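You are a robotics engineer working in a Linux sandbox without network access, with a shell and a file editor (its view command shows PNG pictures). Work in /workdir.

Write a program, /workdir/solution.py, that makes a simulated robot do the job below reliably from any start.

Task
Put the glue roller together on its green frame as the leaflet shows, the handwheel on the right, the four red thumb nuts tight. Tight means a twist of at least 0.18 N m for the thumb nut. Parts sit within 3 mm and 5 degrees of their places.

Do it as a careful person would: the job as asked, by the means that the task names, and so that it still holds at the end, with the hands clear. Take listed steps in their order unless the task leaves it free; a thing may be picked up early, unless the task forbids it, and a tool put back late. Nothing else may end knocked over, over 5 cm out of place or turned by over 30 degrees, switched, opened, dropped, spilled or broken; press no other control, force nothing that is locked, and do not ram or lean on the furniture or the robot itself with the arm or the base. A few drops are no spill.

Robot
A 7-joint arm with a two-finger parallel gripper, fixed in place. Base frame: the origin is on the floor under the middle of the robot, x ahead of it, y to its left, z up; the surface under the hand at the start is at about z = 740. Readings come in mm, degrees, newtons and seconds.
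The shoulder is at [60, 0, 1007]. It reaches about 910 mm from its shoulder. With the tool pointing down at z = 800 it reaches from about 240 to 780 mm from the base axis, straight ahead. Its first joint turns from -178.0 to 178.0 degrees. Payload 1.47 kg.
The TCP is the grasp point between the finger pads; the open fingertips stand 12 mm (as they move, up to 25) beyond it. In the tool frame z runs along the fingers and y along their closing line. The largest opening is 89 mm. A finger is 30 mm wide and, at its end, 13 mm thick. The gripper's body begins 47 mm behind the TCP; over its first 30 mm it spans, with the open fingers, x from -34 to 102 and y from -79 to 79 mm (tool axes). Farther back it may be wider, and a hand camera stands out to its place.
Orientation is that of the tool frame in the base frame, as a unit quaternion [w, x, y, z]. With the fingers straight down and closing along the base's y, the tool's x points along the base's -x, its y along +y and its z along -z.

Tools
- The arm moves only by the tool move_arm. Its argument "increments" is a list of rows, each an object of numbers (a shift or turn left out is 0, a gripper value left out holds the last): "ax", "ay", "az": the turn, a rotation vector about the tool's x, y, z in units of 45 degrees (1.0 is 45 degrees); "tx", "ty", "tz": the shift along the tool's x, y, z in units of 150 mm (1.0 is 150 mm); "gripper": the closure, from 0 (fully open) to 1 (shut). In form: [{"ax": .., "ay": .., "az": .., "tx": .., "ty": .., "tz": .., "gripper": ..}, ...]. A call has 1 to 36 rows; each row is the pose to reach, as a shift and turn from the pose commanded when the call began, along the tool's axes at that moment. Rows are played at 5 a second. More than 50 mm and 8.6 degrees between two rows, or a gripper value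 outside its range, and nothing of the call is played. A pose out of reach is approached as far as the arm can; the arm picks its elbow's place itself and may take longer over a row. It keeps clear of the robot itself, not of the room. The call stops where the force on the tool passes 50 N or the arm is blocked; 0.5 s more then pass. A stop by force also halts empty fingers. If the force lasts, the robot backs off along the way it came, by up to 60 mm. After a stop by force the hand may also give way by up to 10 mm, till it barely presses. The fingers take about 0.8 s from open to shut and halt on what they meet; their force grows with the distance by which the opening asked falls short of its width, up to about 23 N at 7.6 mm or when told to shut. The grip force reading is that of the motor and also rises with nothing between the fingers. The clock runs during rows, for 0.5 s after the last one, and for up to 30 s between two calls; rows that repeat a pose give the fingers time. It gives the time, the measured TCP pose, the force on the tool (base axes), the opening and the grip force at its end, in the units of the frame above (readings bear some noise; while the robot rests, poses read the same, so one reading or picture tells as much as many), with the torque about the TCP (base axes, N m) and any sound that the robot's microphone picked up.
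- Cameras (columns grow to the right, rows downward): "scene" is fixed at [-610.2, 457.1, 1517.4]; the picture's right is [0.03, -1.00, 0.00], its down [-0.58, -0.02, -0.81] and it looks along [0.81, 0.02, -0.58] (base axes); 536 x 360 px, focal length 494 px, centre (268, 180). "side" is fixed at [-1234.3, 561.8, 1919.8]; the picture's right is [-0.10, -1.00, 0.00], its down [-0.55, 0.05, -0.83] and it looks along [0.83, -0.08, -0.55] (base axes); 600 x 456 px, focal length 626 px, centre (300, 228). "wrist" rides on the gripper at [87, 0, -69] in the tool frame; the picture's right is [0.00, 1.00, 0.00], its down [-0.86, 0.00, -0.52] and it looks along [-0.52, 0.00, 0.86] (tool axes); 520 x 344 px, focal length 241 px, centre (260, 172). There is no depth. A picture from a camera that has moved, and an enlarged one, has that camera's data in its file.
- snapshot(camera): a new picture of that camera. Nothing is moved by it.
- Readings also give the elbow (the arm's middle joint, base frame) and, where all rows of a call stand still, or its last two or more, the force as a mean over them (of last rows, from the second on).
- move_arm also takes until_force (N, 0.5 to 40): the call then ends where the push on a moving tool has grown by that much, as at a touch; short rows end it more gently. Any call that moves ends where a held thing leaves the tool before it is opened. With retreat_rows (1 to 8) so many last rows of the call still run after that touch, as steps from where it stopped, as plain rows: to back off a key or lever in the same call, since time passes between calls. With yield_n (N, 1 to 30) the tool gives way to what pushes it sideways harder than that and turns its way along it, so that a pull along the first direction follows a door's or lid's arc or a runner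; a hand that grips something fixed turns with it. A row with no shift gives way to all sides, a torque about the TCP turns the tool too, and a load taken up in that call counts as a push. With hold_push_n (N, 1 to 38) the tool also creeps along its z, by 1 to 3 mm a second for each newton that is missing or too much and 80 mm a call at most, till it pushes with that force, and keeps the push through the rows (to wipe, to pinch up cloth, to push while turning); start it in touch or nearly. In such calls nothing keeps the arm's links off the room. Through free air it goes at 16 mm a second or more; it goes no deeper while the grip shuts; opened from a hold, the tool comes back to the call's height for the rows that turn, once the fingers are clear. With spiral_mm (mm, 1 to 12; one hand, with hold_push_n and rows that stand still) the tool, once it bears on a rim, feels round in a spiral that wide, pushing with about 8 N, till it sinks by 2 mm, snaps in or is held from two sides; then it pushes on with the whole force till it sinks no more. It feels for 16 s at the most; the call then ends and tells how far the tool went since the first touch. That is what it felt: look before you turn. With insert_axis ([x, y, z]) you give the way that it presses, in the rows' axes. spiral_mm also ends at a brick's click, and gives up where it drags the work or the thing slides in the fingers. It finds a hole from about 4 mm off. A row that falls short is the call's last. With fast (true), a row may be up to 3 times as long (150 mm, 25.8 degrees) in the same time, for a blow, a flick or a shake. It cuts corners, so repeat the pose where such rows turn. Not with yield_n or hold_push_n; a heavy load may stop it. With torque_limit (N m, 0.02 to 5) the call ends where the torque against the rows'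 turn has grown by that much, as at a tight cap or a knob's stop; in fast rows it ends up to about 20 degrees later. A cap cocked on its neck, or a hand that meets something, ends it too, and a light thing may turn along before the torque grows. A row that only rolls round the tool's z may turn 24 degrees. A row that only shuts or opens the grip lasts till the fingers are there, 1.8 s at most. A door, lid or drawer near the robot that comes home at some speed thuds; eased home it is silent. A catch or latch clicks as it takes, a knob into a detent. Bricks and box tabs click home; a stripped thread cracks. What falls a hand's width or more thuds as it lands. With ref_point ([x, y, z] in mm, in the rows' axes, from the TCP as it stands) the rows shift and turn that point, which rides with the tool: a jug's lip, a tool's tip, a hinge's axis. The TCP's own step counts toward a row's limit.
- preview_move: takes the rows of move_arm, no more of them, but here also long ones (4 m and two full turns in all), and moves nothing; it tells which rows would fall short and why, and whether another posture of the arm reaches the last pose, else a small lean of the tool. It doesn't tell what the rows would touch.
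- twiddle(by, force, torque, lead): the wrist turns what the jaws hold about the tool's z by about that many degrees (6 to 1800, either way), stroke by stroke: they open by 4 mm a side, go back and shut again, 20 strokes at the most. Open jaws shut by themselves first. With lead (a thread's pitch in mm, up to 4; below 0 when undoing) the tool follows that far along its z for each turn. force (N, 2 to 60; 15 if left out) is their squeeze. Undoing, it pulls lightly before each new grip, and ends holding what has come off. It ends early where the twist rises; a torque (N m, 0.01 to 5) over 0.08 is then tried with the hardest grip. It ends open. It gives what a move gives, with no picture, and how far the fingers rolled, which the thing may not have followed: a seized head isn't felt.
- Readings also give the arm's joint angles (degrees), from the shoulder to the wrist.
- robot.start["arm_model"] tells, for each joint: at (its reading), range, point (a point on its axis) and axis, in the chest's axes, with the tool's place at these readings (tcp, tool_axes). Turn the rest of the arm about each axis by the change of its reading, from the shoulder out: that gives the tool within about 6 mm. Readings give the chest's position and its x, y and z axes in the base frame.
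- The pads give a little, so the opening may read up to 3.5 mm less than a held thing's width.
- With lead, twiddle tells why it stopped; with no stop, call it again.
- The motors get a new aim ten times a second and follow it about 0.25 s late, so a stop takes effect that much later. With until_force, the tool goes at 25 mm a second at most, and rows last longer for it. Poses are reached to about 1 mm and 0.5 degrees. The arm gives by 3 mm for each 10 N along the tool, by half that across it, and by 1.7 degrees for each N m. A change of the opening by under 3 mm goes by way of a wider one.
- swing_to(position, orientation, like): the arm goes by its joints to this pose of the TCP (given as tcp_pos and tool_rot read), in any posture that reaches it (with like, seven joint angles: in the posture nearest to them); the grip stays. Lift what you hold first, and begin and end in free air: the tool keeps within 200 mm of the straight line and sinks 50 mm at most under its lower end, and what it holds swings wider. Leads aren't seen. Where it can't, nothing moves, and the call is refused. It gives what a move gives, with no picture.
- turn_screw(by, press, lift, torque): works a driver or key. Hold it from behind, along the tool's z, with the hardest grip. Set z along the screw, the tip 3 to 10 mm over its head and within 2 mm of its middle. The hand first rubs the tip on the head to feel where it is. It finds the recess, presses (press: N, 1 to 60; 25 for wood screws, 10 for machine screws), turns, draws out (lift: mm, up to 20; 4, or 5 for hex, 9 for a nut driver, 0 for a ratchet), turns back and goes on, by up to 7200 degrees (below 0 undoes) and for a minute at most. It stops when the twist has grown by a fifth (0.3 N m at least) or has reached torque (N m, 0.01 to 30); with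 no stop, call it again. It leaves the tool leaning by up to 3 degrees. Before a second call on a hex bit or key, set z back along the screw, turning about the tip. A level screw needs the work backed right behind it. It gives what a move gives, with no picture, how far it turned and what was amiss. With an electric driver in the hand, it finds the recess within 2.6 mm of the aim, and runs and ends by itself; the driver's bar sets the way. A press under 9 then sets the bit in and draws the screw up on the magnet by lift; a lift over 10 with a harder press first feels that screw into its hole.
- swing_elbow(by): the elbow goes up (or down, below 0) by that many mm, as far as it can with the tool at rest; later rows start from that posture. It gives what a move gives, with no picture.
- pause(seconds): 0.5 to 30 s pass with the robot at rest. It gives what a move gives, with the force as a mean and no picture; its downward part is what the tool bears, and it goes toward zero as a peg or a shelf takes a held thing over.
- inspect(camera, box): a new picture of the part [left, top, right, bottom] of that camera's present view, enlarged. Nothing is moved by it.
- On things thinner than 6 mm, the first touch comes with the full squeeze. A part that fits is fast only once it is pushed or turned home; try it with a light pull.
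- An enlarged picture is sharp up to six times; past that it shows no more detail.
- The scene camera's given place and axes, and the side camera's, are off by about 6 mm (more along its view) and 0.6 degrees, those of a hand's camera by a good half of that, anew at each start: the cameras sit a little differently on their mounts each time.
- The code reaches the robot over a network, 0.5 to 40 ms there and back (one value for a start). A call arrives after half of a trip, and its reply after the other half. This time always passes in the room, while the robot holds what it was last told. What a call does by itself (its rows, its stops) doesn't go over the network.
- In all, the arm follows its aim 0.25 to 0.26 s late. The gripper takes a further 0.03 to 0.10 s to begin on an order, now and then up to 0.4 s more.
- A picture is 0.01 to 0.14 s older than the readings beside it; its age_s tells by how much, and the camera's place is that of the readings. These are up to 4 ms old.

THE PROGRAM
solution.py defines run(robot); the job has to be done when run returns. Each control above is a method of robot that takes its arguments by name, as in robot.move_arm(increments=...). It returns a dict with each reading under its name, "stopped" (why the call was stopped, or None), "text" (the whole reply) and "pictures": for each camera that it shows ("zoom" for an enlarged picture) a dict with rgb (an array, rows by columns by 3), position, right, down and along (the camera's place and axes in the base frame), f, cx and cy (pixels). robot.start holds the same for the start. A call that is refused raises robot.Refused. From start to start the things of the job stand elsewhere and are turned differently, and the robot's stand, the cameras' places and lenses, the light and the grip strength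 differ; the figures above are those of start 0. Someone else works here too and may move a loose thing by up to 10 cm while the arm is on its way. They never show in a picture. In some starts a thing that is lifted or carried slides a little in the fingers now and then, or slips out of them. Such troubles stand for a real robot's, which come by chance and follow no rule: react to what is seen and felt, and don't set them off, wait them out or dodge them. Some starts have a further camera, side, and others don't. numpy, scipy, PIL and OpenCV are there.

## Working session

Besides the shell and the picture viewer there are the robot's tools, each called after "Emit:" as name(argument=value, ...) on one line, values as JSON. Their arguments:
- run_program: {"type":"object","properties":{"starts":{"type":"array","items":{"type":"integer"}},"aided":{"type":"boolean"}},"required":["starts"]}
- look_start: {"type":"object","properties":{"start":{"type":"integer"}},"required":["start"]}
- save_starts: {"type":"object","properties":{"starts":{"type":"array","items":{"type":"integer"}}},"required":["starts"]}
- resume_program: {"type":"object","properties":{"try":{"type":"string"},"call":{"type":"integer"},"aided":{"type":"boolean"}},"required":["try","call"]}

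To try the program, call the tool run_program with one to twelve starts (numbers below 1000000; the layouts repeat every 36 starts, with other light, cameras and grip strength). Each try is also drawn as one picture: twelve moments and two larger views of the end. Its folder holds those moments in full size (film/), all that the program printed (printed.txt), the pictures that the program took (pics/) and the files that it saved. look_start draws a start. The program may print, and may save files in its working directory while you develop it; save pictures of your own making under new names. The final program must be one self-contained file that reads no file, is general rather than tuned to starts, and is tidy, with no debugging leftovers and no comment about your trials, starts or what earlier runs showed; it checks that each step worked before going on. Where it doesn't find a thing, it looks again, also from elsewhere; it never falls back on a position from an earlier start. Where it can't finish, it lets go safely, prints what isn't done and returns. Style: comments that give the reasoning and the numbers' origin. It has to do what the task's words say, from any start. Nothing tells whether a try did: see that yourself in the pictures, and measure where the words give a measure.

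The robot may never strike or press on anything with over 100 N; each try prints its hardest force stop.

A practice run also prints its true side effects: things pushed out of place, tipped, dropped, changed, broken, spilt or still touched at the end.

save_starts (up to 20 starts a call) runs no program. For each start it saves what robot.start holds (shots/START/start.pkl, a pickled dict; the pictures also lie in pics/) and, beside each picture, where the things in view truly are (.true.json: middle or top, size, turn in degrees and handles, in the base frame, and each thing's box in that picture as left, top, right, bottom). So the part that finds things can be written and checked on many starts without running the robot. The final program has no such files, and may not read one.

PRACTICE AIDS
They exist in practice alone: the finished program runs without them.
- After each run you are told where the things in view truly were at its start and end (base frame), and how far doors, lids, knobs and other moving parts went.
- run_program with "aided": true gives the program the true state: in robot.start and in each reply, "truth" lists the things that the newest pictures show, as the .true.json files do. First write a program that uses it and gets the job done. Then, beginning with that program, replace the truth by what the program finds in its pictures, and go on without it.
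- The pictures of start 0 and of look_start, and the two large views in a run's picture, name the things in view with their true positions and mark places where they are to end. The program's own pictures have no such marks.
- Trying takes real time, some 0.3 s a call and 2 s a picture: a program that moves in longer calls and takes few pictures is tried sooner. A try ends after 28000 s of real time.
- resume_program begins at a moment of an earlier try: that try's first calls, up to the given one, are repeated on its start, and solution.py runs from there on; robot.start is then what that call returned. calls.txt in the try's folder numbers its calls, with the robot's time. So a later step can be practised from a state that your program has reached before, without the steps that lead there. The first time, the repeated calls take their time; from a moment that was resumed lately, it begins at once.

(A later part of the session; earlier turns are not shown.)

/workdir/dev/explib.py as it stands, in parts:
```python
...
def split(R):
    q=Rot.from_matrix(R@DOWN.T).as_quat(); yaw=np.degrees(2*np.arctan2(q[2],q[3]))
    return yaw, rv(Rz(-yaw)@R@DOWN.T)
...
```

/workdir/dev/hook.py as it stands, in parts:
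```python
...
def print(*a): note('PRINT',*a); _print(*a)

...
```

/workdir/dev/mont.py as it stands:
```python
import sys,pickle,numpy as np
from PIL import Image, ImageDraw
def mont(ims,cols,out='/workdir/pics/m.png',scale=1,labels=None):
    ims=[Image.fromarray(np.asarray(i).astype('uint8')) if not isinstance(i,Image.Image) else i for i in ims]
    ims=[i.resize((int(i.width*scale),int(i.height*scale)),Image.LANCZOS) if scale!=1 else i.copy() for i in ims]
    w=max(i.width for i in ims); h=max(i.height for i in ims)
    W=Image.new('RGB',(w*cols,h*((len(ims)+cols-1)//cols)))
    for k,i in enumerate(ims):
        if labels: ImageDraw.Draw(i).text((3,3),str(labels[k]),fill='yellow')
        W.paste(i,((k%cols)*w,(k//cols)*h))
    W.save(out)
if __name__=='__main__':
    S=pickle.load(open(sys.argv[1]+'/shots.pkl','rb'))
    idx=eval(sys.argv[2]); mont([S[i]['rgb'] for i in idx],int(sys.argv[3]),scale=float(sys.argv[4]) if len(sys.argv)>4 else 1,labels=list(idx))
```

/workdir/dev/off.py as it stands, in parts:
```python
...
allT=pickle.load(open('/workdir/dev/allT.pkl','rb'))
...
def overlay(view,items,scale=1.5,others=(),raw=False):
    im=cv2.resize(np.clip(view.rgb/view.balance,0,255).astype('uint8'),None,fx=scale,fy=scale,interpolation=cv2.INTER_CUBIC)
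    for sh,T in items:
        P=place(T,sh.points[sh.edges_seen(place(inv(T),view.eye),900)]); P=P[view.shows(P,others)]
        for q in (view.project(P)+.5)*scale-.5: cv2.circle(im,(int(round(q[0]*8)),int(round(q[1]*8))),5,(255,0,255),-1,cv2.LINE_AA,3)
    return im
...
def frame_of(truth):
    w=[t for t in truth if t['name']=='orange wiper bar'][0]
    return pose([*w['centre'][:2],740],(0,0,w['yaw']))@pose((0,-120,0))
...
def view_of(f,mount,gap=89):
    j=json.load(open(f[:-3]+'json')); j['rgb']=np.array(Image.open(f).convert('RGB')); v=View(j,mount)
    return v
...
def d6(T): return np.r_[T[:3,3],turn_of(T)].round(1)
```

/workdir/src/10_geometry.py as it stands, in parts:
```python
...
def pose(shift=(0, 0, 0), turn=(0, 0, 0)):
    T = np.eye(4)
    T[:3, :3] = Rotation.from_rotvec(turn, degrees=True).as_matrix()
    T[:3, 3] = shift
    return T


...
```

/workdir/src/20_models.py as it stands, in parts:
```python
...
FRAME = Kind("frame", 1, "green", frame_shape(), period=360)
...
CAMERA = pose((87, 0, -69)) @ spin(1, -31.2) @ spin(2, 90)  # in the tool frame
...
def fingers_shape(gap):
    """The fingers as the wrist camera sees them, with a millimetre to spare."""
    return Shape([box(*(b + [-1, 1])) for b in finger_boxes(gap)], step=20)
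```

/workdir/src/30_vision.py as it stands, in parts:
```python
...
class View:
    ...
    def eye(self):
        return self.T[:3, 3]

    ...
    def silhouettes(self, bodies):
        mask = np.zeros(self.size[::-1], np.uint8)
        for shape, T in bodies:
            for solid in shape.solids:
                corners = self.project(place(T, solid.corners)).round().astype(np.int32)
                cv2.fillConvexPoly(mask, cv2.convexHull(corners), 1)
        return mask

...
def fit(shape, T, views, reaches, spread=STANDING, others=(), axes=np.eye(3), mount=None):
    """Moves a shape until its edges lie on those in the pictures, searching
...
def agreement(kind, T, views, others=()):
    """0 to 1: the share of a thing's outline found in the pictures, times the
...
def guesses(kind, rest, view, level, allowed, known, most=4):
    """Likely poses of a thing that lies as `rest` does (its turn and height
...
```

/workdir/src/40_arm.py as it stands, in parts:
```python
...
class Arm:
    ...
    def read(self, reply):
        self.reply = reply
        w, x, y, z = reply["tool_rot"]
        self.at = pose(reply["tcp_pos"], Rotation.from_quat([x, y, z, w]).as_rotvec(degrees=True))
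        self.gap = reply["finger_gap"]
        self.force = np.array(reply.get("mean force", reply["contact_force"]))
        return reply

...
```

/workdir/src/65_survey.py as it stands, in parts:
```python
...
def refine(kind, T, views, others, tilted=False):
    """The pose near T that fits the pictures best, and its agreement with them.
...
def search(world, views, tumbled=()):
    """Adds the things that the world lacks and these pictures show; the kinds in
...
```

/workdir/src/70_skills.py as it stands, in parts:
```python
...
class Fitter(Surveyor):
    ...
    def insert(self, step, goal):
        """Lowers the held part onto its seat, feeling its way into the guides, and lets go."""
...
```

View /workdir/pics/m.png

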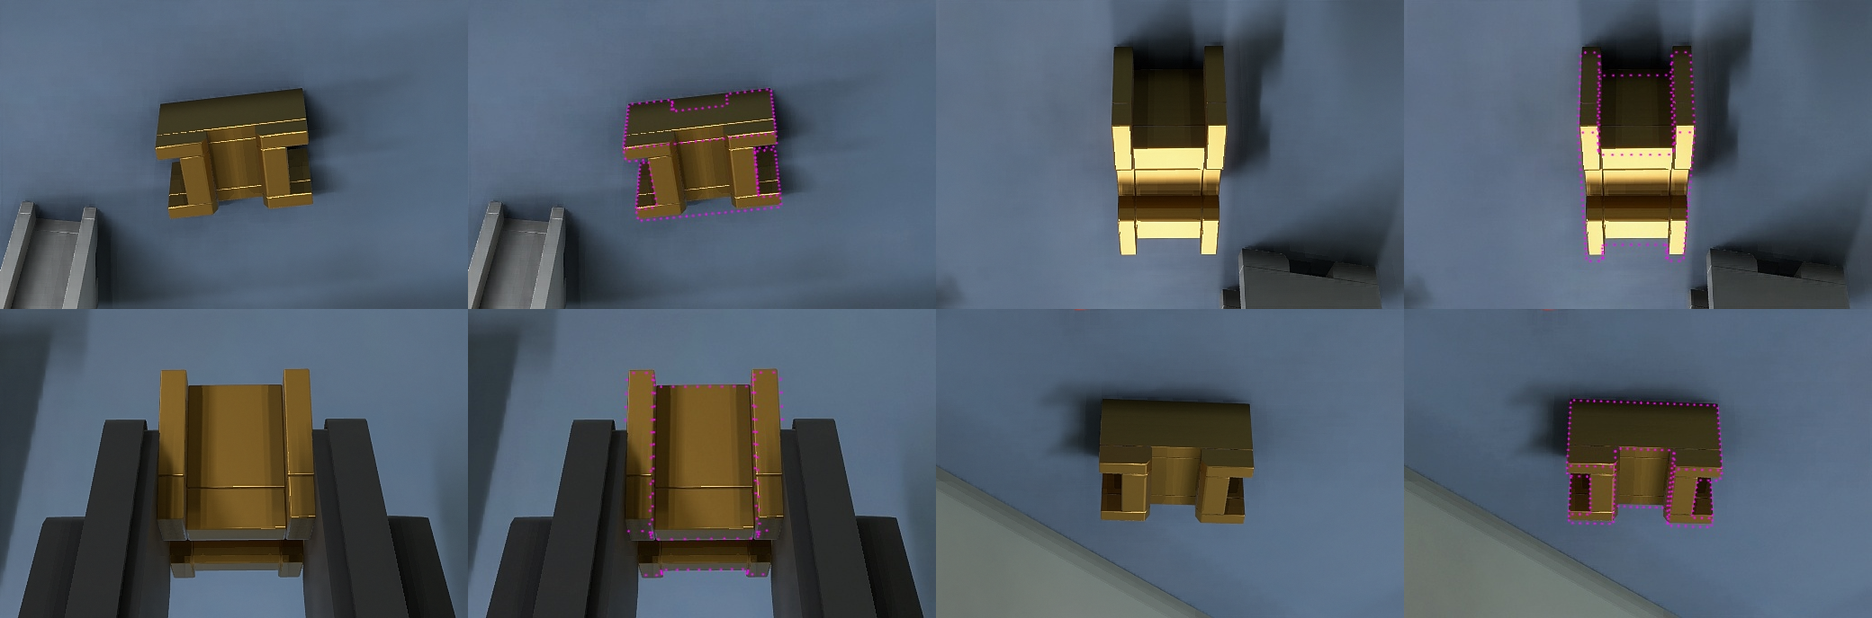

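```bash
cd /workdir && cat > dev/L <<'E'
#!/bin/bash
grep -v '^#v\|^home \|^elbow\|^homed\|^checkpoint\|^STOP stopped in row .*left the tool' /workdir/runs/$1/log.txt | sed 's/np.float64//g; s/; the commanded pose is now the measured one//; s/the arm was stopped: stopped in //; s/ bearing block//g; s/array//g; s/  */ /g; s/\(\.[0-9][0-9]\)[0-9]*/\1/g' | cut -c1-${2:-200}
E
chmod +x dev/L; for s in 74 79 52; do echo "#### $s"; dev/L 022_start$s 230 | grep -A7 -B5 'left the tool' | grep -v '^PRINT.*left'; done | head -75
```

```text
#### 74
seat [-0.2, 0.3, -0.2, -0.1, 0.4, -0.5] 0.97 2
== brass 178.7
examined brass [0.1, -0.5, -0.0, -0.0, 0.0, -0.7] 0.88 9 [228.3, 93.4, -0.1, -0.0, 0.0, -164.0]
plan brass seat 16.24 8 20
last look [0.3, -0.6, -0.0, 0.0, -0.0, -0.0] 0.96
GO FAILED row 8: the held thing left the tool from [ 703.1 -108.8 808.42] ((196.04), ([ 0.03, -0.03, 0. ])) to [ 703. -108.78 863.33] ((195.98), ([0. , 0.01, 0. ])) posture ((0.90), (-25.57), (-240.36)) at [ 703.1 -109.5 863.8] ((
FIND ['brass'] -> [('brass', [249.0, 112.8, -0.0, 0.0, 0.0, 168.0], (0.65))]
examined brass [10.1, -0.6, 9.8, -127.2, 0.2, 127.2] 0.89 9 [239.3, 115.5, 9.7, 9.6, 89.6, -9.6]
plan brass aside 17.28 8 34
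last look [0.0, 0.3, -0.1, 0.2, 0.0, -0.0] 0.92
in hand [-0.2, -0.2, 3.1, -0.4, -0.3, 0.4] 0.82 1
examined brass [-1.6, -0.6, 19.9, 180.0, 0.4, -0.0] 0.9 9 [526.3, -63.7, 19.9, -174.0, 46.2, 0.0]
plan brass aside 14.97 8 34
last look [-1.0, 0.3, 0.0, 0.0, 0.0, 0.0] 0.82
GO FAILED row 9: the held thing left the tool from [ 555.16 -390.89 801.97] ((240.21), ([ -0.02, -29.98, 0. ])) to [ 555.17 -390.83 856.88] ((240.24), ([ 0. , -29.99, -0. ])) posture ((0.85), (-77.32), (-231.07)) at [ 554.8 -390.6
FIND ['brass'] -> [('brass', [486.6, -40.8, -0.0, 0.0, 0.0, 150.3], (0.83))]
examined brass [-0.0, 0.2, 20.0, -180.0, -0.2, -0.0] 0.9 9 [486.6, -41.0, 19.9, -46.0, -174.0, 0.0]
PRINT brass: there is no room to take hold of the brass and seat it
FIND ['brass'] -> [('brass', [486.8, -41.0, -0.0, -0.0, 0.0, 150.3], (0.83))]
examined brass [0.3, 0.2, 19.9, -180.0, 0.0, -0.0] 0.96 9 [486.4, -41.0, 19.9, -46.1, -174.0, 0.0]
PRINT brass: there is no room to take hold of the brass and seat it
FIND ['brass'] -> [('brass', [486.6, -40.9, -0.0, 0.0, 0.0, 150.3], (0.84))]
#### 79
seat [-0.2, 0.3, -0.3, 0.0, 0.4, -0.3] 0.96 2
== brass 194.2
plan brass aside 7.97 8 34
last look [0.3, -0.1, 0.0, -0.0, -0.0, 0.2] 0.95
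in hand [-4.2, -0.1, 3.4, -0.0, 5.3, 0.0] 0.73 1
GO FAILED row 8: the held thing left the tool from [543.64 310.12 855.64] ((195.00), ([ 0.02, 20.05, 0. ])) to [546.96 311.18 814.82] ((194.97), ([ 0. , 14.79, 0. ])) posture ((0.68), (24.79), (-189.18)) at [546.8 310.8 815.4] ((1
FIND ['brass'] -> [('brass', [148.1, 0.6, 0.0, 0.0, -0.0, 70.8], (0.75))]
examined brass [-10.2, -9.7, 9.8, 4.1, 89.9, -4.1] 0.95 9 [153.9, -12.2, 9.8, -50.9, 79.2, 50.9]
PRINT brass: there is no room to take hold of the brass and seat it
FIND ['brass'] -> [('brass', [147.9, 1.1, 0.0, 0.0, -0.0, 73.5], (0.73))]
examined brass [-11.3, -9.1, 9.8, 6.1, 89.9, -6.1] 0.97 9 [153.4, -12.3, 9.8, -51.1, 79.1, 51.1]
PRINT brass: there is no room to take hold of the brass and seat it
FIND ['brass'] -> [('brass', [142.4, 2.7, 6.5, 78.7, 46.3, 48.1], (0.71))]
#### 52
examined feed table [-1.9, -0.3, -0.0, -0.0, -0.0, -0.2] 0.97 1 [528.7, 129.7, -0.0, -0.0, -0.0, -120.2]
plan feed table seat 7.54 8 54
last look [-0.5, 0.0, -0.0, -0.0, 0.0, 0.0] 0.95
in hand [1.0, 0.4, 0.6, 0.0, -0.3, -0.0] 0.91 1
fall 0.0
GO FAILED row 10: the held thing left the tool from [330.27 419.88 937.38] ((-89.99), ([-0.02, -0.09, 0. ])) to [330.31 418.91 845.44] ((-89.99), ([0.01, 0.23, 0. ])) posture ((0.66), (-32.95), (-146.07)) at [329.7 419.2 870.9] ((
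SOUND heard: thud, thud
FIND ['feed table'] -> [('feed table', [-244.6, 141.4, 17.2, -13.5, -95.3, -135.8], (0.65))]
PRINT feed table: the camera can get to no place from which to look
PRINT feed table: the camera can get to no place from which to look
PRINT feed table: the camera can get to no place from which to look
PRINT feed table: the camera can get to no place from which to look
PRINT feed table: the camera can get to no place from which to look
```

```bash
cd /workdir; echo "### 96"; dev/L 022_start96 190 | sed -n '/== steel/,$p' | head -36; echo "### 92"; dev/L 022_start92 190 | sed -n '/== steel/,$p' | head -18;  echo "### 66"; dev/L 022_start66 230 | tail -n +9 | head -28
```

```text
### 96
== steel glue roller 409.5
examined steel glue roller [0.1, 0.7, -0.0, 0.0, 0.0, -0.0] 0.88 1 [-280.1, -80.6, 37.8, -0.0, -0.0, 0.1]
plan steel glue roller seat 8.89 8 44
last look [-0.4, -0.2, 0.0, -0.0, -0.0, -0.1] 0.77
in hand [1.2, 0.1, -0.3, 0.0, -0.2, -0.0] 0.88 1
fall 4.83
PRINT steel glue roller: the steel glue roller has slid in the fingers too far to be seated
in hand [0.2, -0.2, -0.4, 0.0, -0.0, -0.0] 0.81 1
examined steel glue roller [1.1, 0.3, -0.0, 0.0, -0.0, -0.1] 0.86 1 [-279.0, -80.3, 37.8, -0.0, -0.0, -0.1]
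plan steel glue roller seat 8.89 8 44
last look [-0.2, 0.2, 0.0, -0.0, -0.0, 0.0] 0.82
in hand [0.9, 0.1, -0.5, 0.0, -0.3, -0.1] 0.87 1
fall 5.01
PRINT steel glue roller: the steel glue roller has slid in the fingers too far to be seated
in hand [0.0, 0.1, -0.1, 0.0, -0.0, 0.0] 0.79 1
examined steel glue roller [1.7, 0.4, -0.0, 0.0, -0.0, -0.2] 0.86 1 [-277.3, -79.9, 37.7, -0.0, -0.0, -0.2]
plan steel glue roller seat 8.89 8 44
last look [0.6, 0.2, 0.0, 0.0, -0.0, 0.1] 0.78
in hand [1.7, 0.1, -0.6, 0.0, -0.3, -0.0] 0.87 1
fall 4.62
PRINT steel glue roller: the steel glue roller has slid in the fingers too far to be seated
in hand [-0.1, 0.1, -0.1, 0.0, -0.1, 0.0] 0.78 1
examined steel glue roller [1.6, 0.8, -0.0, -0.0, -0.0, 0.2] 0.88 1 [-275.7, -79.1, 37.7, -0.0, -0.0, -0.1]
plan steel glue roller seat 8.88 8 44
last look [0.9, -0.9, -0.0, 0.0, -0.0, -0.1] 0.93
GO FAILED row 9: the held thing left the tool from [ 36. 503.42 827.41] ((134.89), ([-0.04, -9.99, 0. ])) to [ 35.97 503.37 882.48] ((134.87), ([ -0. , -10.01, 0. ])) posture ((0.63), (129.9
PRINT steel glue roller: row 9: the held thing left the tool
FIND ['steel glue roller'] -> []
FIND ['steel glue roller'] -> [('steel glue roller', [-230.8, 160.2, 25.3, 0.1, -0.0, -179.7], (0.56))]
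examined steel glue roller [-1.0, 1.7, 0.0, 0.0, -0.0, 0.0] 0.37 1 [-229.7, 158.5, 25.3, 0.1, -0.0, -179.7]
PRINT steel glue roller: the steel glue roller is not where it was seen
FIND ['steel glue roller'] -> []
FIND ['steel glue roller'] -> [('steel glue roller', [-230.5, 159.9, 25.3, 0.1, -0.0, -179.6], (0.56))]
examined steel glue roller [-0.3, 1.4, 0.0, 0.0, 0.0, -0.1] 0.45 1 [-230.3, 158.5, 25.3, 0.1, -0.0, -179.8]
PRINT steel glue roller: the steel glue roller is not where it was seen
FIND ['steel glue roller'] -> []
### 92
== steel glue roller 422.3
examined steel glue roller [0.2, 0.5, -0.0, 0.0, 0.0, -0.0] 0.88 1 [-280.0, -80.5, 37.8, -0.0, -0.0, 0.1]
plan steel glue roller seat 8.79 8 44
last look [0.0, 0.0, 0.0, -0.0, -0.0, -0.3] 0.77
in hand [1.5, -0.4, -0.6, 0.0, -0.1, -0.1] 0.82 1
fall 6.2
PRINT steel glue roller: the steel glue roller has slid in the fingers too far to be seated
in hand [1.3, -0.1, -0.4, -0.0, 0.9, 0.2] 0.81 1
examined steel glue roller [2.7, 0.5, -0.0, 0.0, -0.0, 0.1] 0.86 1 [-277.3, -79.9, 37.8, -0.0, -0.0, 0.2]
plan steel glue roller seat 8.8 8 44
last look [0.3, 0.3, 0.0, -0.0, -0.0, -0.1] 0.79
GO FAILED row 9: the held thing left the tool from [ 16.44 521.07 824.8 ] ((-44.86), ([ 0.02, -0.05, -0. ])) to [ 16.21 521.24 879.82] ((-44.83), ([ 0., -0., 0.])) posture ((0.71), (-40.35),
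PRINT steel glue roller: row 9: the held thing left the tool
FIND ['steel glue roller'] -> []
FIND ['steel glue roller'] -> [('steel glue roller', [-278.2, 141.3, 25.4, 0.1, -0.0, -175.1], (0.56))]
examined steel glue roller [-2.4, -6.1, -3.5, -18.6, 9.5, -4.6] 0.32 1 [-276.3, 147.6, 21.9, 13.6, 29.6, -176.7]
PRINT steel glue roller: the steel glue roller is not where it was seen
FIND ['steel glue roller'] -> []
### 66
down [0.2, -0.1, 34.9, 0.1, -0.2, -0.2] [ 0.22 -0.15 -0.12]
seat [-0.3, 0.2, 0.7, -0.2, 0.5, -0.2] 0.97 2
== brass 184.8
examined brass [0.6, -0.7, -0.0, 0.0, 0.0, 0.1] 0.92 1 [341.8, 226.6, -0.0, -0.0, 0.0, -170.9]
plan brass seat 28.42 8 20
last look [0.1, -0.6, 0.0, -0.0, 0.0, 0.2] 0.96
in hand [3.4, 0.8, -0.7, 0.1, -5.2, -0.2] 0.78 1
fall 38.11
down [-0.4, -0.2, 117.4, -0.0, -0.3, 0.2] [0.35 0.07 0.1 ]
down [-1.0, 0.8, 117.5, -0.1, -0.1, 0.2] [-0.21 0.21 1.3 ]
down [0.6, -0.5, 114.2, 0.1, -0.1, -0.0] [ 0.64 -0.78 -0.9 ]
down [0.5, 0.6, 102.8, 0.1, -0.0, -0.0] [ 0.07 0.78 -0.7 ]
down [0.6, 0.3, 101.7, 0.3, -0.0, -0.2] [-0.21 0.64 -1.6 ]
down [0.5, 0.1, 100.4, 0.1, -0.0, -0.0] [-0.28 -1.13 0.6 ]
down [0.6, 0.1, 99.5, 0.0, 0.0, -0.1] [0.35 0.78 0.1 ]
PRINT brass: the brass sticks 100 mm above its seat
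in hand [-2.5, 0.5, 1.7, 0.1, 3.7, -0.0] 0.9 1
examined brass [-1.1, -0.1, 19.9, 180.0, -0.1, -0.0] 0.9 9 [529.1, -15.9, 19.9, 0.1, 180.0, 0.0]
plan brass aside 12.62 8 20
last look [0.4, 0.3, 0.0, 0.0, -0.0, 0.0] 0.9
in hand [-1.8, 0.7, 1.0, 0.2, -0.2, -0.1] 0.96 1
examined brass [-1.2, -0.1, -1.0, -0.0, 0.5, 0.0] 0.86 9 [541.2, 69.0, 16.8, 0.6, -127.0, -127.0]
plan brass aside 4.31 5 20
last look [0.2, -0.0, 0.3, -0.0, -0.4, -0.0] 0.83
in hand [-0.4, 0.7, 1.3, 0.1, 0.5, -0.1] 0.78 1
examined brass [-4.0, -0.1, 21.8, 0.0, -179.9, 0.0] 0.97 9 [537.4, -7.8, 16.8, 87.8, -23.4, -23.5]
plan brass seat 16.32 8 20
last look [0.2, -0.0, -0.2, -0.0, 0.2, 0.0] 1.0
```

```bash
cd /workdir; cat > dev/holds.py <<'E'
import sys,glob,re,collections
out=collections.defaultdict(list)
for f in sorted(glob.glob(sys.argv[1]+'/log.txt')):
    s=re.search(r'start(\d+)',f)[1]; L=open(f).read().split('\n'); first=False
    for i,l in enumerate(L):
        if l.startswith('plan'): kind=' '.join(l.split()[1:3])[:7]; w=l.split()[-1]; first=True
        if l.startswith('in hand') and first:
            first=False; d=eval(l[8:l.index(']')+1]); m=l.split()[-2]
            out[kind].append(f"{s}/{L[i+1][3:]}:{d[0]:.1f},{d[2]:.1f},{d[4]:.1f}°m{m[1:]}")
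for k,v in out.items(): print(k,' '.join(v))
E
python3 dev/holds.py 'runs/022*'; python3 -c "
import pickle; T=pickle.load(open('dev/allT.pkl','rb')); print(T[0][5])"
```

```text
brass b 101/3:-0.4,1.4,0.0°m.88 101/6:-0.6,-0.5,0.3°m.93 101/9:-0.1,0.5,-0.1°m.93 52/2:-0.4,1.0,0.0°m.91 52/6:-0.3,0.8,0.2°m.94 66/2:-0.3,0.4,-0.0°m.9 66/6:3.4,-0.7,-5.2°m.78 66/10:-1.8,1.0,-0.2°m.96 66/13:-0.4,1.3,0.5°m.78 74/2:0.1,0.9,0.1°m.84 74/8:-0.2,3.1,-0.3°m.82 79/3:-0.1,1.1,-0.1°m.88 79/6:-4.2,3.4,5.3°m.73 83/3:-0.2,1.1,-0.0°m.9 83/6:0.2,0.5,-0.1°m.99 83/9:0.4,0.4,-0.0°m.94 87/2:-0.3,1.5,-0.1°m.85 87/7:0.4,0.5,-0.2°m.9 92/2:-1.0,1.2,-0.1°m.83 92/6:-1.9,3.2,1.1°m.98 94/3:0.2,-2.1,2.8°m.96 94/5:1.9,0.9,-0.0°m.94 94/10:1.1,0.6,-0.0°m.98 94/16:-1.9,0.8,0.1°m.87 96/2:0.2,0.8,0.2°m.88 96/6:0.2,0.6,0.1°m.92 98/2:-0.6,-0.8,3.4°m.88 98/5:-6.7,6.8,11.8°m.93 98/9:-0.4,1.1,0.1°m.88 98/13:1.4,3.3,-6.2°m.83
glue tr 101/13:-2.3,7.1,-2.4°m.54 101/17:0.6,-0.9,0.2°m.68 52/10:0.0,2.2,-0.0°m.82 52/13:-0.2,-0.0,-0.2°m.68 83/13:-1.0,1.2,-0.9°m.79 83/18:0.4,0.0,-0.4°m.58 83/22:-0.4,5.1,-1.4°m.63 83/25:-0.9,1.5,-0.9°m.68 87/11:-0.6,7.0,-0.3°m.61 87/14:9.1,-2.6,-22.2°m.53 87/18:5.6,5.7,-22.8°m.55 87/23:-1.0,0.4,-0.7°m.56 92/10:0.2,1.3,-0.2°m.59 94/20:-2.3,6.8,1.0°m.68 94/23:-2.0,6.9,-0.9°m.6 94/26:-0.0,-0.2,0.0°m.58 96/10:0.4,1.6,1.2°m.75 96/13:0.3,3.8,-0.9°m.63
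steel g 101/21:-1.6,0.1,-0.0°m.75 52/17:-2.4,1.8,3.4°m.82 83/29:0.6,0.0,0.0°m.88 87/27:-1.0,0.6,-0.2°m.74 92/14:1.5,-0.6,-0.1°m.82 94/33:0.7,0.1,0.2°m.89 96/17:1.2,-0.3,-0.2°m.88 96/21:0.9,-0.5,-0.3°m.87 96/25:1.7,-0.6,-0.3°m.87
feed ta 101/25:0.7,1.1,-0.4°m.9 101/28:-0.1,1.2,-0.2°m.87 52/21:1.1,0.3,-0.6°m.59 52/24:1.0,0.6,-0.3°m.91 83/33:1.3,1.3,-1.0°m.81 87/34:-1.2,2.1,0.6°m.88 87/37:-0.2,1.0,-0.3°m.87 94/37:0.6,1.1,-0.8°m.81
orange  101/32:-0.2,1.2,-0.0°m.85 83/37:-0.6,-0.6,0.9°m.99 87/41:-0.5,1.3,0.0°m.94 94/41:0.2,-0.1,-0.9°m.95
white s 101/36:0.0,0.8,0.0°m.81 101/40:-0.4,0.7,-0.3°m.82 83/41:-0.5,0.7,-0.1°m.8 83/45:-0.6,0.6,-0.2°m.82 87/45:0.2,1.1,-0.0°m.79 87/49:0.2,0.9,-0.4°m.82 94/31:1.7,7.5,-0.5°m.83 94/45:0.8,0.7,-0.3°m.82 94/49:-0.6,10.1,-0.1°m.77
rubber  101/44:-0.6,0.9,0.1°m.88 83/49:-0.5,0.7,0.2°m.97 87/53:-0.4,0.9,0.1°m.92 94/53:-0.7,0.6,0.0°m.93
black b 101/48:-0.3,1.5,-0.4°m.97 101/52:-0.2,1.2,-0.3°m.98 83/53:-0.5,1.1,-0.1°m.98 83/59:-1.4,2.4,2.3°m.95 83/63:-1.1,2.3,2.0°m.84 83/67:-2.6,2.5,4.3°m.79 83/71:-0.4,2.7,1.5°m.94 83/75:-3.0,2.5,6.3°m.77 83/79:3.4,2.1,-7.3°m.87 87/57:-0.5,1.2,-0.8°m.96 87/61:0.1,1.1,-0.5°m.98 94/57:-0.2,1.0,-0.2°m.0 94/61:1.4,2.7,-3.2°m.98
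bridge  101/56:-0.5,1.0,-0.7°m.95 101/60:0.6,-0.3,0.2°m.95 83/83:0.4,0.0,-0.0°m.74 83/87:0.1,0.6,-0.1°m.95 87/65:-0.4,0.8,-0.0°m.96 87/69:0.3,-0.2,0.0°m.94 94/65:0.6,-0.5,0.2°m.87 94/69:1.0,-0.9,0.6°m.95
thumb n 101/65:-1.0,0.7,0.2°m.97 101/70:0.3,0.6,-0.3°m.98 101/75:-0.6,1.1,-0.3°m.95 101/79:-0.0,-0.4,0.8°m.98 101/82:-0.2,0.0,1.3°m.97 83/91:-0.1,0.3,-0.0°m.98 83/97:-0.5,0.8,-0.1°m.99 83/101:-0.9,0.6,1.3°m.99 83/105:0.2,0.1,0.4°m.99 83/109:-0.9,0.5,1.7°m.98 83/112:0.6,-0.1,0.2°m.97 87/74:-0.1,0.5,0.0°m.97 87/79:-0.2,0.5,-0.7°m.98 87/83:-0.8,0.2,1.2°m.98 87/87:-0.1,0.1,0.9°m.95 87/91:0.1,1.5,0.2°m.95 87/94:0.2,-0.6,1.6°m.96 94/73:1.0,0.0,0.1°m.96 94/79:0.3,0.3,-0.1°m.97 94/87:0.0,0.3,-0.2°m.96 94/91:0.1,0.2,1.1°m.0 94/94:-0.4,0.9,-0.2°m.97
{'name': 'brass bearing block', 'centre': [397.0, 254.0, 750.0], 'size': [20.0, 34.0, 20.0], 'yaw': -127.0, 'tilt': 0, 'foot_top_z': [740.0, 760.0], 'box': [360, 190, 370, 206]}
```

```bash
cd /workdir; cat > dev/mm.py <<'E'
# mm.py RUN cols scale s/n ... -> montage of overlays from several starts
import sys,glob; sys.path.insert(0,'/workdir/dev')
from mont import *
mont([Image.open(glob.glob(f"/workdir/runs/{sys.argv[1]}_start{a.split('/')[0]}/v{int(a.split('/')[1]):03d}*")[0]) for a in sys.argv[4:]],int(sys.argv[2]),scale=float(sys.argv[3]))
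E
python3 dev/mm.py 022 4 .95 66/6 98/13 83/59 83/67 83/79 101/13 87/11 87/14 94/49 94/57 94/91 96/17
```

```text
(no output)
```

View /workdir/pics/m.png

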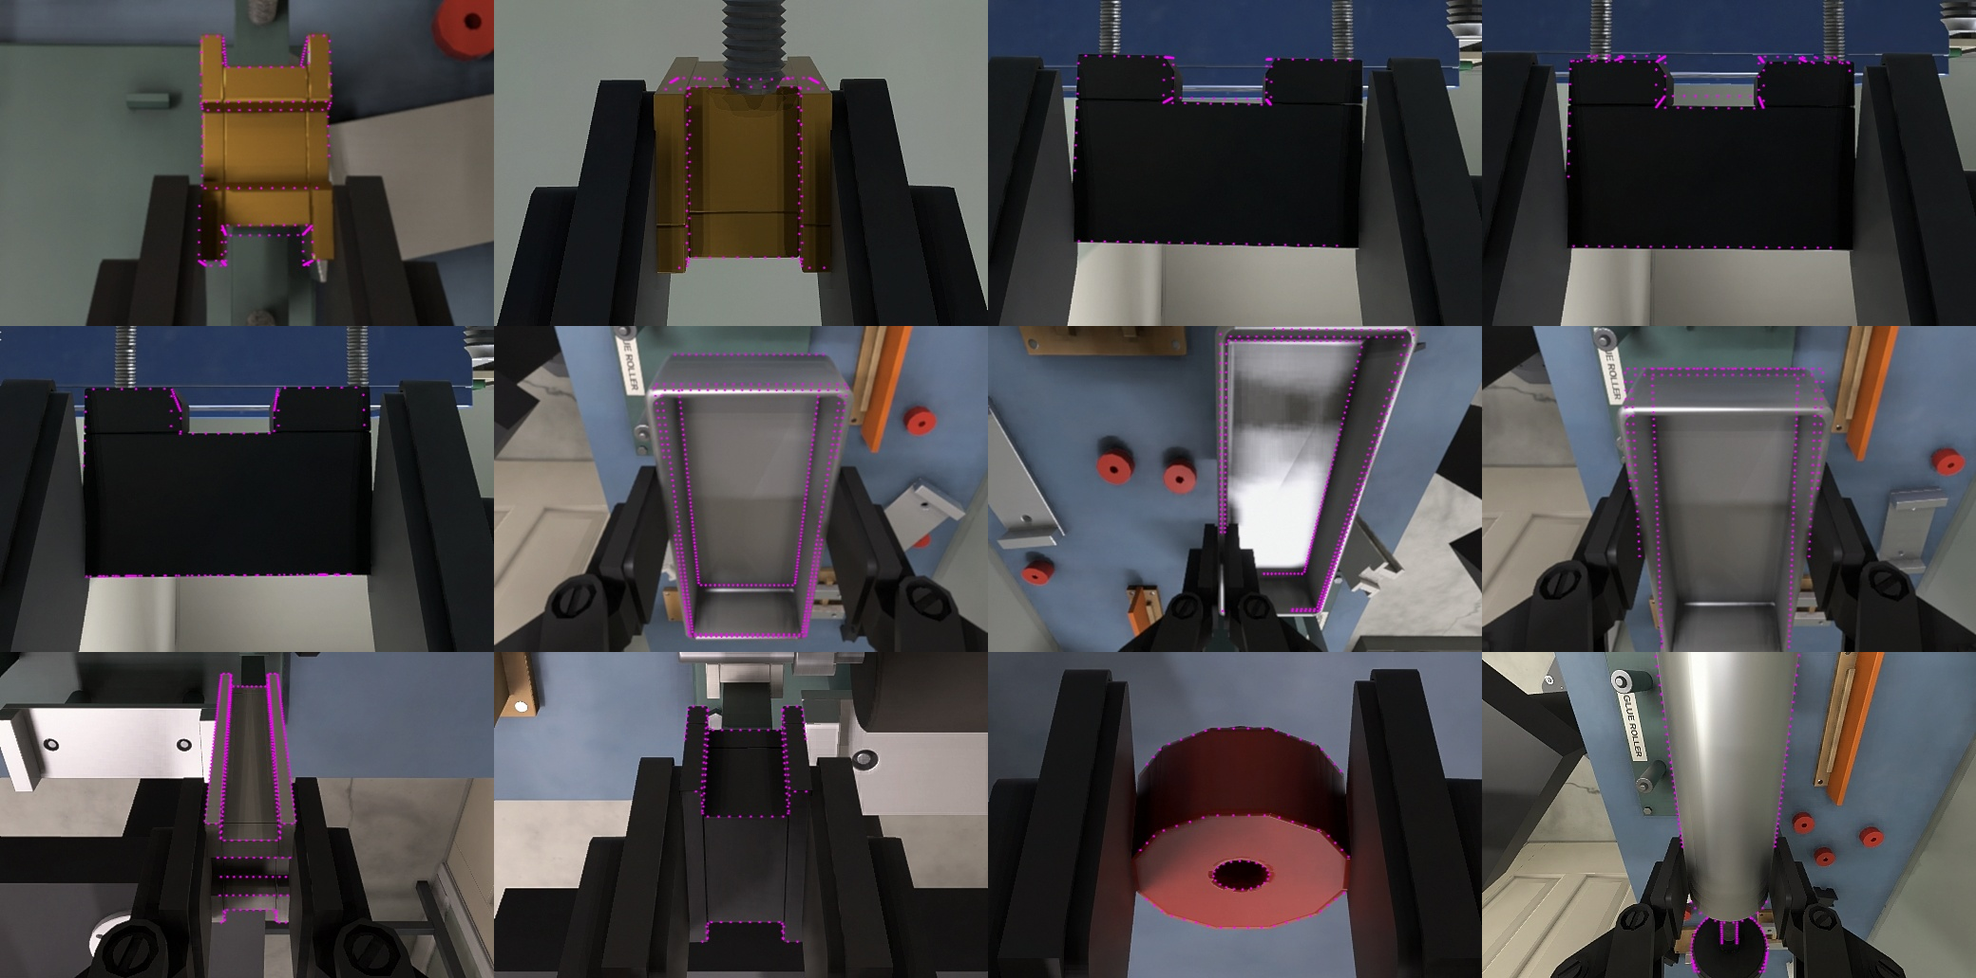

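```bash
cd /workdir; dev/L 022_start83 150 | sed -n '/== black/,/== bridge/p' | grep -v '^last' | awk '/^down/{n++; if(n>1&&n<7)next} !/^down/{n=0} {print}' | sed -n '7,42p'; dev/L 022_start83 190 | sed -n '/== glue/,/== steel/p' | grep -v '^down'; echo; dev/L 022_start87 190 | sed -n '2,5p'
```

```text
seat [-0.1, -0.1, -0.3, -0.0, -0.4, 0.1] 0.97 2
== black 1354.0
examined black [-0.3, -0.2, -0.1, 0.0, -0.0, -0.1] 0.91 9 [312.4, 220.1, 0.0, -0.0, -0.0, 68.3]
plan black seat 24.13 8 34
SOUND heard: thud
GO FAILED row 6: the held thing left the tool from [640.26 349.23 982.8 ] ((203.25), ([-0.03, 29.99, -0. ])) to [464.15 397.97 982.85] ((-45.04), ([ 0
PRINT black: row 6: the held thing left the tool
FIND ['black'] -> [('black', [185.7, 10.8, 0.1, -0.0, 0.0, 110.7], (0.67))]
examined black [12.4, 5.5, 9.7, 126.2, 2.3, -126.2] 0.84 9 [176.2, 20.5, 9.8, 52.2, 78.5, -52.2]
plan black seat 24.48 8 34
in hand [-1.4, 0.3, 2.4, -0.5, 2.3, 0.6] 0.95 1
fall 0.0
down [-0.1, -0.8, 21.4, -0.2, 0.0, 0.1] [ 0.28 -0.71 1. ]
down [-0.4, -0.5, 14.7, -0.1, -0.2, -0.4] [-0.14 0.71 1.5 ]
PRINT black: the black sticks 15 mm above its seat
in hand [-1.1, -0.2, 0.3, -0.3, -1.8, 0.6] 0.88 1
examined black [0.0, -1.2, -0.5, 0.8, 0.0, -0.0] 0.89 9 [174.9, 20.5, 9.8, 52.8, 78.3, -52.8]
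plan black seat 24.47 8 34
in hand [-1.1, 0.4, 2.3, -0.1, 2.0, 0.2] 0.84 1
fall 0.0
down [1.6, -0.5, 21.1, -0.2, 0.0, 0.1] [ 0. -0.42 0.9 ]
down [1.8, -0.0, 7.0, -0.1, 0.2, 0.1] [-1.27 1.13 0.9 ]
PRINT black: the black sticks 7 mm above its seat
in hand [-0.7, -0.3, -1.0, -0.1, -0.2, 0.3] 0.78 1
examined black [0.0, 1.4, 0.8, 0.2, 0.0, -0.0] 0.92 9 [176.5, 20.3, 9.8, 53.0, 78.2, -53.0]
plan black seat 24.47 8 34
in hand [-2.6, 0.4, 2.5, -0.1, 4.3, 0.2] 0.79 1
fall 0.0
down [1.1, -0.6, 20.6, -0.1, -0.2, 0.3] [ 1.06 -0.07 -0.3 ]
down [0.3, -0.7, 14.9, -0.2, -0.2, -0.1] [-0.71 0.14 -0.4 ]
PRINT black: the black sticks 15 mm above its seat
in hand [0.6, -0.3, -0.2, 0.1, -4.4, 0.2] 0.88 1
examined black [0.1, -0.3, 1.3, -0.3, 0.0, 0.0] 0.91 9 [176.8, 18.9, 9.8, 52.8, 78.3, -52.7]
plan black seat 24.48 8 34
in hand [-0.4, 0.4, 2.7, -0.1, 1.5, 0.2] 0.94 1
fall 0.0
== glue trough 372.6
examined glue trough [0.0, 0.7, -0.0, -0.0, -0.0, 0.0] 0.9 1 [-368.6, 89.5, -0.2, -0.0, 0.0, 179.4]
plan glue trough aside 16.13 3.5 2
last look [-0.7, -0.5, -0.0, 0.0, 0.0, 0.4] 0.71
in hand [-1.0, 0.5, 1.2, 0.0, -0.9, 0.3] 0.79 1
examined glue trough [-1.1, -0.7, -0.0, 0.0, -0.0, 0.1] 0.87 1 [526.9, -112.7, -0.0, 0.0, -0.0, 0.1]
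plan glue trough seat 6.35 8 58
last look [-0.0, -0.4, -0.0, 0.0, 0.0, 0.1] 0.87
gone feed table 0.0
PRINT glue trough: the feed table is no longer where it was seen
FIND ['feed table'] -> [('feed table', [531.4, 67.7, 2.1, -0.2, 0.2, -160.1], (0.94))]
plan glue trough seat 6.35 8 58
last look [-0.3, -0.4, -0.0, 0.0, 0.0, 0.1] 0.89
in hand [0.4, -0.2, 0.0, -0.0, -0.4, -0.0] 0.58 10
fall 40.87
PRINT glue trough: the glue trough has slid in the fingers too far to be seated
in hand [-3.1, -0.4, 6.9, 0.0, 0.0, 0.0] 0.58 10
examined glue trough [-0.8, 0.7, -0.0, 0.0, -0.0, -0.4] 0.85 1 [527.2, -27.3, -0.0, 0.0, -0.0, -0.4]
plan glue trough seat 7.14 8 58
last look [-2.0, -0.2, -0.0, -0.0, 0.0, 0.1] 0.69
in hand [-0.4, 0.1, 5.1, 0.0, -1.4, -0.1] 0.63 10
fall 0.0
PRINT glue trough: the fingers caught on the glue trough
seat [-5.1, 0.1, 4.4, 1.5, 3.8, 0.4] 0.81 2
plan glue trough seat 8.19 5 58
last look [-1.0, -0.7, -0.1, -0.0, 0.0, 0.2] 0.81
in hand [-0.9, -0.4, 1.5, 0.0, -0.9, -0.0] 0.68 10
fall 0.0
seat [-0.6, 0.5, -0.4, 1.6, 0.0, -0.0] 0.85 2
== steel glue roller 731.6

== brass 57.8
examined brass [0.3, -0.8, -0.0, 0.0, -0.0, -0.2] 0.93 1 [116.2, 114.5, 0.0, -0.0, 0.0, -164.2]
plan brass seat 15.84 5 20
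last look [-0.1, -0.5, -0.0, 0.0, -0.0, -0.3] 0.95
```

```bash
cd /workdir
cat > /tmp/a.py <<'E'
exec(open('/workdir/dev/off.py').read())
d='runs/022_start107'; fs=sorted(glob.glob(d+'/pics/*zoom.png')); print(len(fs))
def vw(f):
    v=view_of(f,np.eye(4)); v.fingers=[(fingers_shape(89),v.given@inv(CAMERA))]; return v
v0=vw(fs[0]); F=frame_of(allT[35]); 
for _,T in guesses(FRAME,np.eye(4),v0,740,lambda p:norm(p-F[:2,3],axis=1)<300,v0.silhouettes([])):
    m,T=refine(FRAME,T,[v0],()); print(m,d6(inv(F)@T))
    if m>.3: break
T0=T
for BLOOM in (.01,.15,.4):
    T=T0; mount=np.eye(4); vs=[vw(f) for f in fs[-8:]]
    for n in (4,8):
        for v in vs: v.T=v.given@mount
        T,mount=fit(FRAME.shape,T,vs[:n],(8,6,5,4,3,2,2,1.5,1,1),(20,20,10,.05,.05,20),mount=mount); print(BLOOM,n,d6(inv(F)@T),d6(mount),agreement(FRAME,T,vs[:n]),[round(agreement(FRAME,T,[v]) or 0,2) for v in vs[:n]])
mont([Image.fromarray(overlay(v,[(FRAME.shape,T)],1)) for v in vs],4,scale=.9)
E
python3 /tmp/a.py
```

```text
27
0.7451928282385577 [-4.5 -6.6 -0.   0.   0.   0.3]
0.01 4 [-3.7 -6.2  0.2  0.   0.   0.1] [-0.7 -0.4 -6.7  0.   0.2  0.2] 0.6075289605266997 [np.float64(0.8), np.float64(0.42), np.float64(0.88), np.float64(0.36)]
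0.01 8 [-0.4 -0.7 -0.3  0.  -0.  -0. ] [ 4.9 -3.1 -8.2  0.1  0.1  0.3] 0.8302159172136565 [np.float64(0.84), np.float64(0.84), np.float64(0.88), np.float64(0.81), np.float64(0.78), np.float64(0.83), np.float64(0.83), np.float64(0.81)]
0.15 4 [-4.1 -6.8  0.1 -0.   0.   0.1] [-1.1 -0.1 -6.6  0.   0.1  0.1] 0.607095266662552 [np.float64(0.8), np.float64(0.39), np.float64(0.87), np.float64(0.4)]
0.15 8 [-3.1 -4.6  0.3  0.   0.   0.1] [ 0.7 -0.8 -7.7  0.1  0.1  0.2] 0.5246849469058037 [np.float64(0.83), np.float64(0.41), np.float64(0.88), np.float64(0.4), np.float64(0.43), np.float64(0.44), np.float64(0.32), np.float64(0.36)]
0.4 4 [-4.1 -6.8  0.  -0.   0.   0.1] [-1.2 -0.1 -6.5  0.   0.1  0.1] 0.6018102920933949 [np.float64(0.79), np.float64(0.37), np.float64(0.86), np.float64(0.4)]
0.4 8 [-3.  -4.7  0.2  0.   0.   0.1] [ 0.6 -0.9 -7.6  0.1  0.2  0.2] 0.5239991343687611 [np.float64(0.83), np.float64(0.41), np.float64(0.88), np.float64(0.39), np.float64(0.42), np.float64(0.43), np.float64(0.31), np.float64(0.35)]
```

View /workdir/pics/m.png

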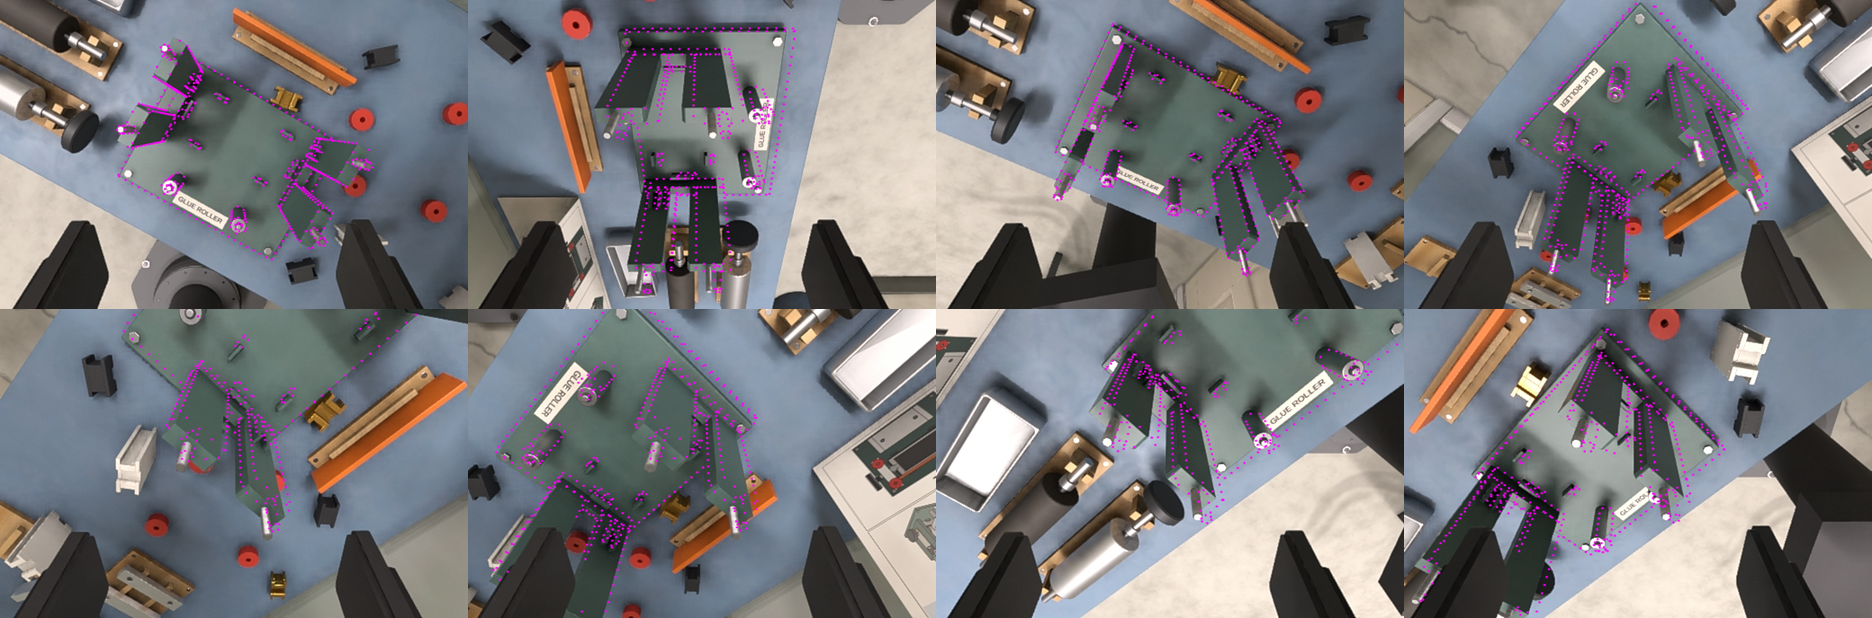

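```bash
cd /workdir; cat > /tmp/a.py <<'E'
exec(open('/workdir/dev/off.py').read())
rng=np.random.default_rng(int(sys.argv[1]))
def vw(f):
    v=view_of(f,np.eye(4)); v.fingers=[(fingers_shape(89),v.given@inv(CAMERA))]; return v
for s in map(int,sys.argv[2:]):
    d=f'runs/022_start{s}'; fs=sorted(glob.glob(d+'/pics/*zoom.png')); fs=[f for f in fs if abs(json.load(open(f[:-3]+'json'))['f']/1.5-241)<12][:8]
    vs=[vw(f) for f in fs]; F=frame_of(allT[s%36]); given=[v.given.copy() for v in vs]
    T,M=F,np.eye(4)
    for k in range(2): T,M=fit(FRAME.shape,T,vs,(12,8,6,5,4,3,2,2,1.5,1,1),(20,20,10,.05,.05,20),mount=M)
    print(s,d6(M),d6(inv(F)@T),agreement(FRAME,T,vs)); F=T; res=[]
    for trial in range(6):
        E=pose(rng.normal(0,5.5,3),rng.normal(0,.3,3))
        for v,g in zip(vs,given): v.given=g@M@inv(E); v.T=v.given
        T0=fit(FRAME.shape,F,vs[:1],(16,12,8,6,4,3,2)); r=[]
        for reaches in ((8,6,5,4,3,2,2,1.5,1,1),(24,24,20,20,16,16,12,10,8,6,5,4,3,2,2,1.5,1,1)):
            T,m=T0,np.eye(4)
            for n in (4,8):
                for v in vs: v.T=v.given@m
                T,m=fit(FRAME.shape,T,vs[:n],reaches if n==4 else reaches[-12:],(20,20,10,.05,.05,20),mount=m)
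            r.append(round(float(norm((T-F)[:3,3])),1))
        res.append((round(float(norm(E[:3,3]))),r))
    print(res,flush=True)
E
export OMP_NUM_THREADS=1 OPENBLAS_NUM_THREADS=1; (python3 /tmp/a.py 0 107 79 > /tmp/o1 2>&1 & python3 /tmp/a.py 1 52 98 > /tmp/o2 2>&1; wait); cat /tmp/o1 /tmp/o2
```

```text
107 [ 5.  -3.3 -7.9  0.   0.1  0.3] [-0.4 -0.7 -0.4 -0.   0.  -0. ] 0.8267943114428495
[(4, [0.0, 0.0]), (10, [0.4, 0.0]), (15, [14.6, 8.5]), (6, [0.0, 0.0]), (6, [0.0, 0.0]), (6, [0.0, 0.0])]
79 [-1.3 -1.7 -7.8 -0.1 -0.1 -0.2] [-0.6 -0.9  0.1 -0.  -0.  -0. ] 0.8584183315530197
[(6, [0.0, 0.0]), (9, [8.6, 0.0]), (12, [12.7, 0.0]), (8, [7.5, 0.0]), (12, [0.1, 0.1]), (12, [11.6, 5.4])]
52 [-5.9 -0.5  5.7 -0.3  0.4  0. ] [-0.6  0.3 -0.4  0.   0.   0. ] 0.835399844421089
[(5, [8.1, 0.0]), (5, [0.0, 0.0]), (5, [0.0, 0.0]), (5, [0.0, 0.0]), (18, [4.2, 0.0]), (13, [1.7, 0.0])]
98 [ 0.1 -0.7  5.2  0.1 -0.1  0.3] [ 0.8  0.4  0.3  0.  -0.  -0. ] 0.8457904009644464
[(10, [7.1, 0.0]), (5, [0.0, 0.0]), (6, [6.6, 0.0]), (9, [0.0, 0.0]), (6, [0.0, 0.0]), (10, [0.0, 0.0])]
```

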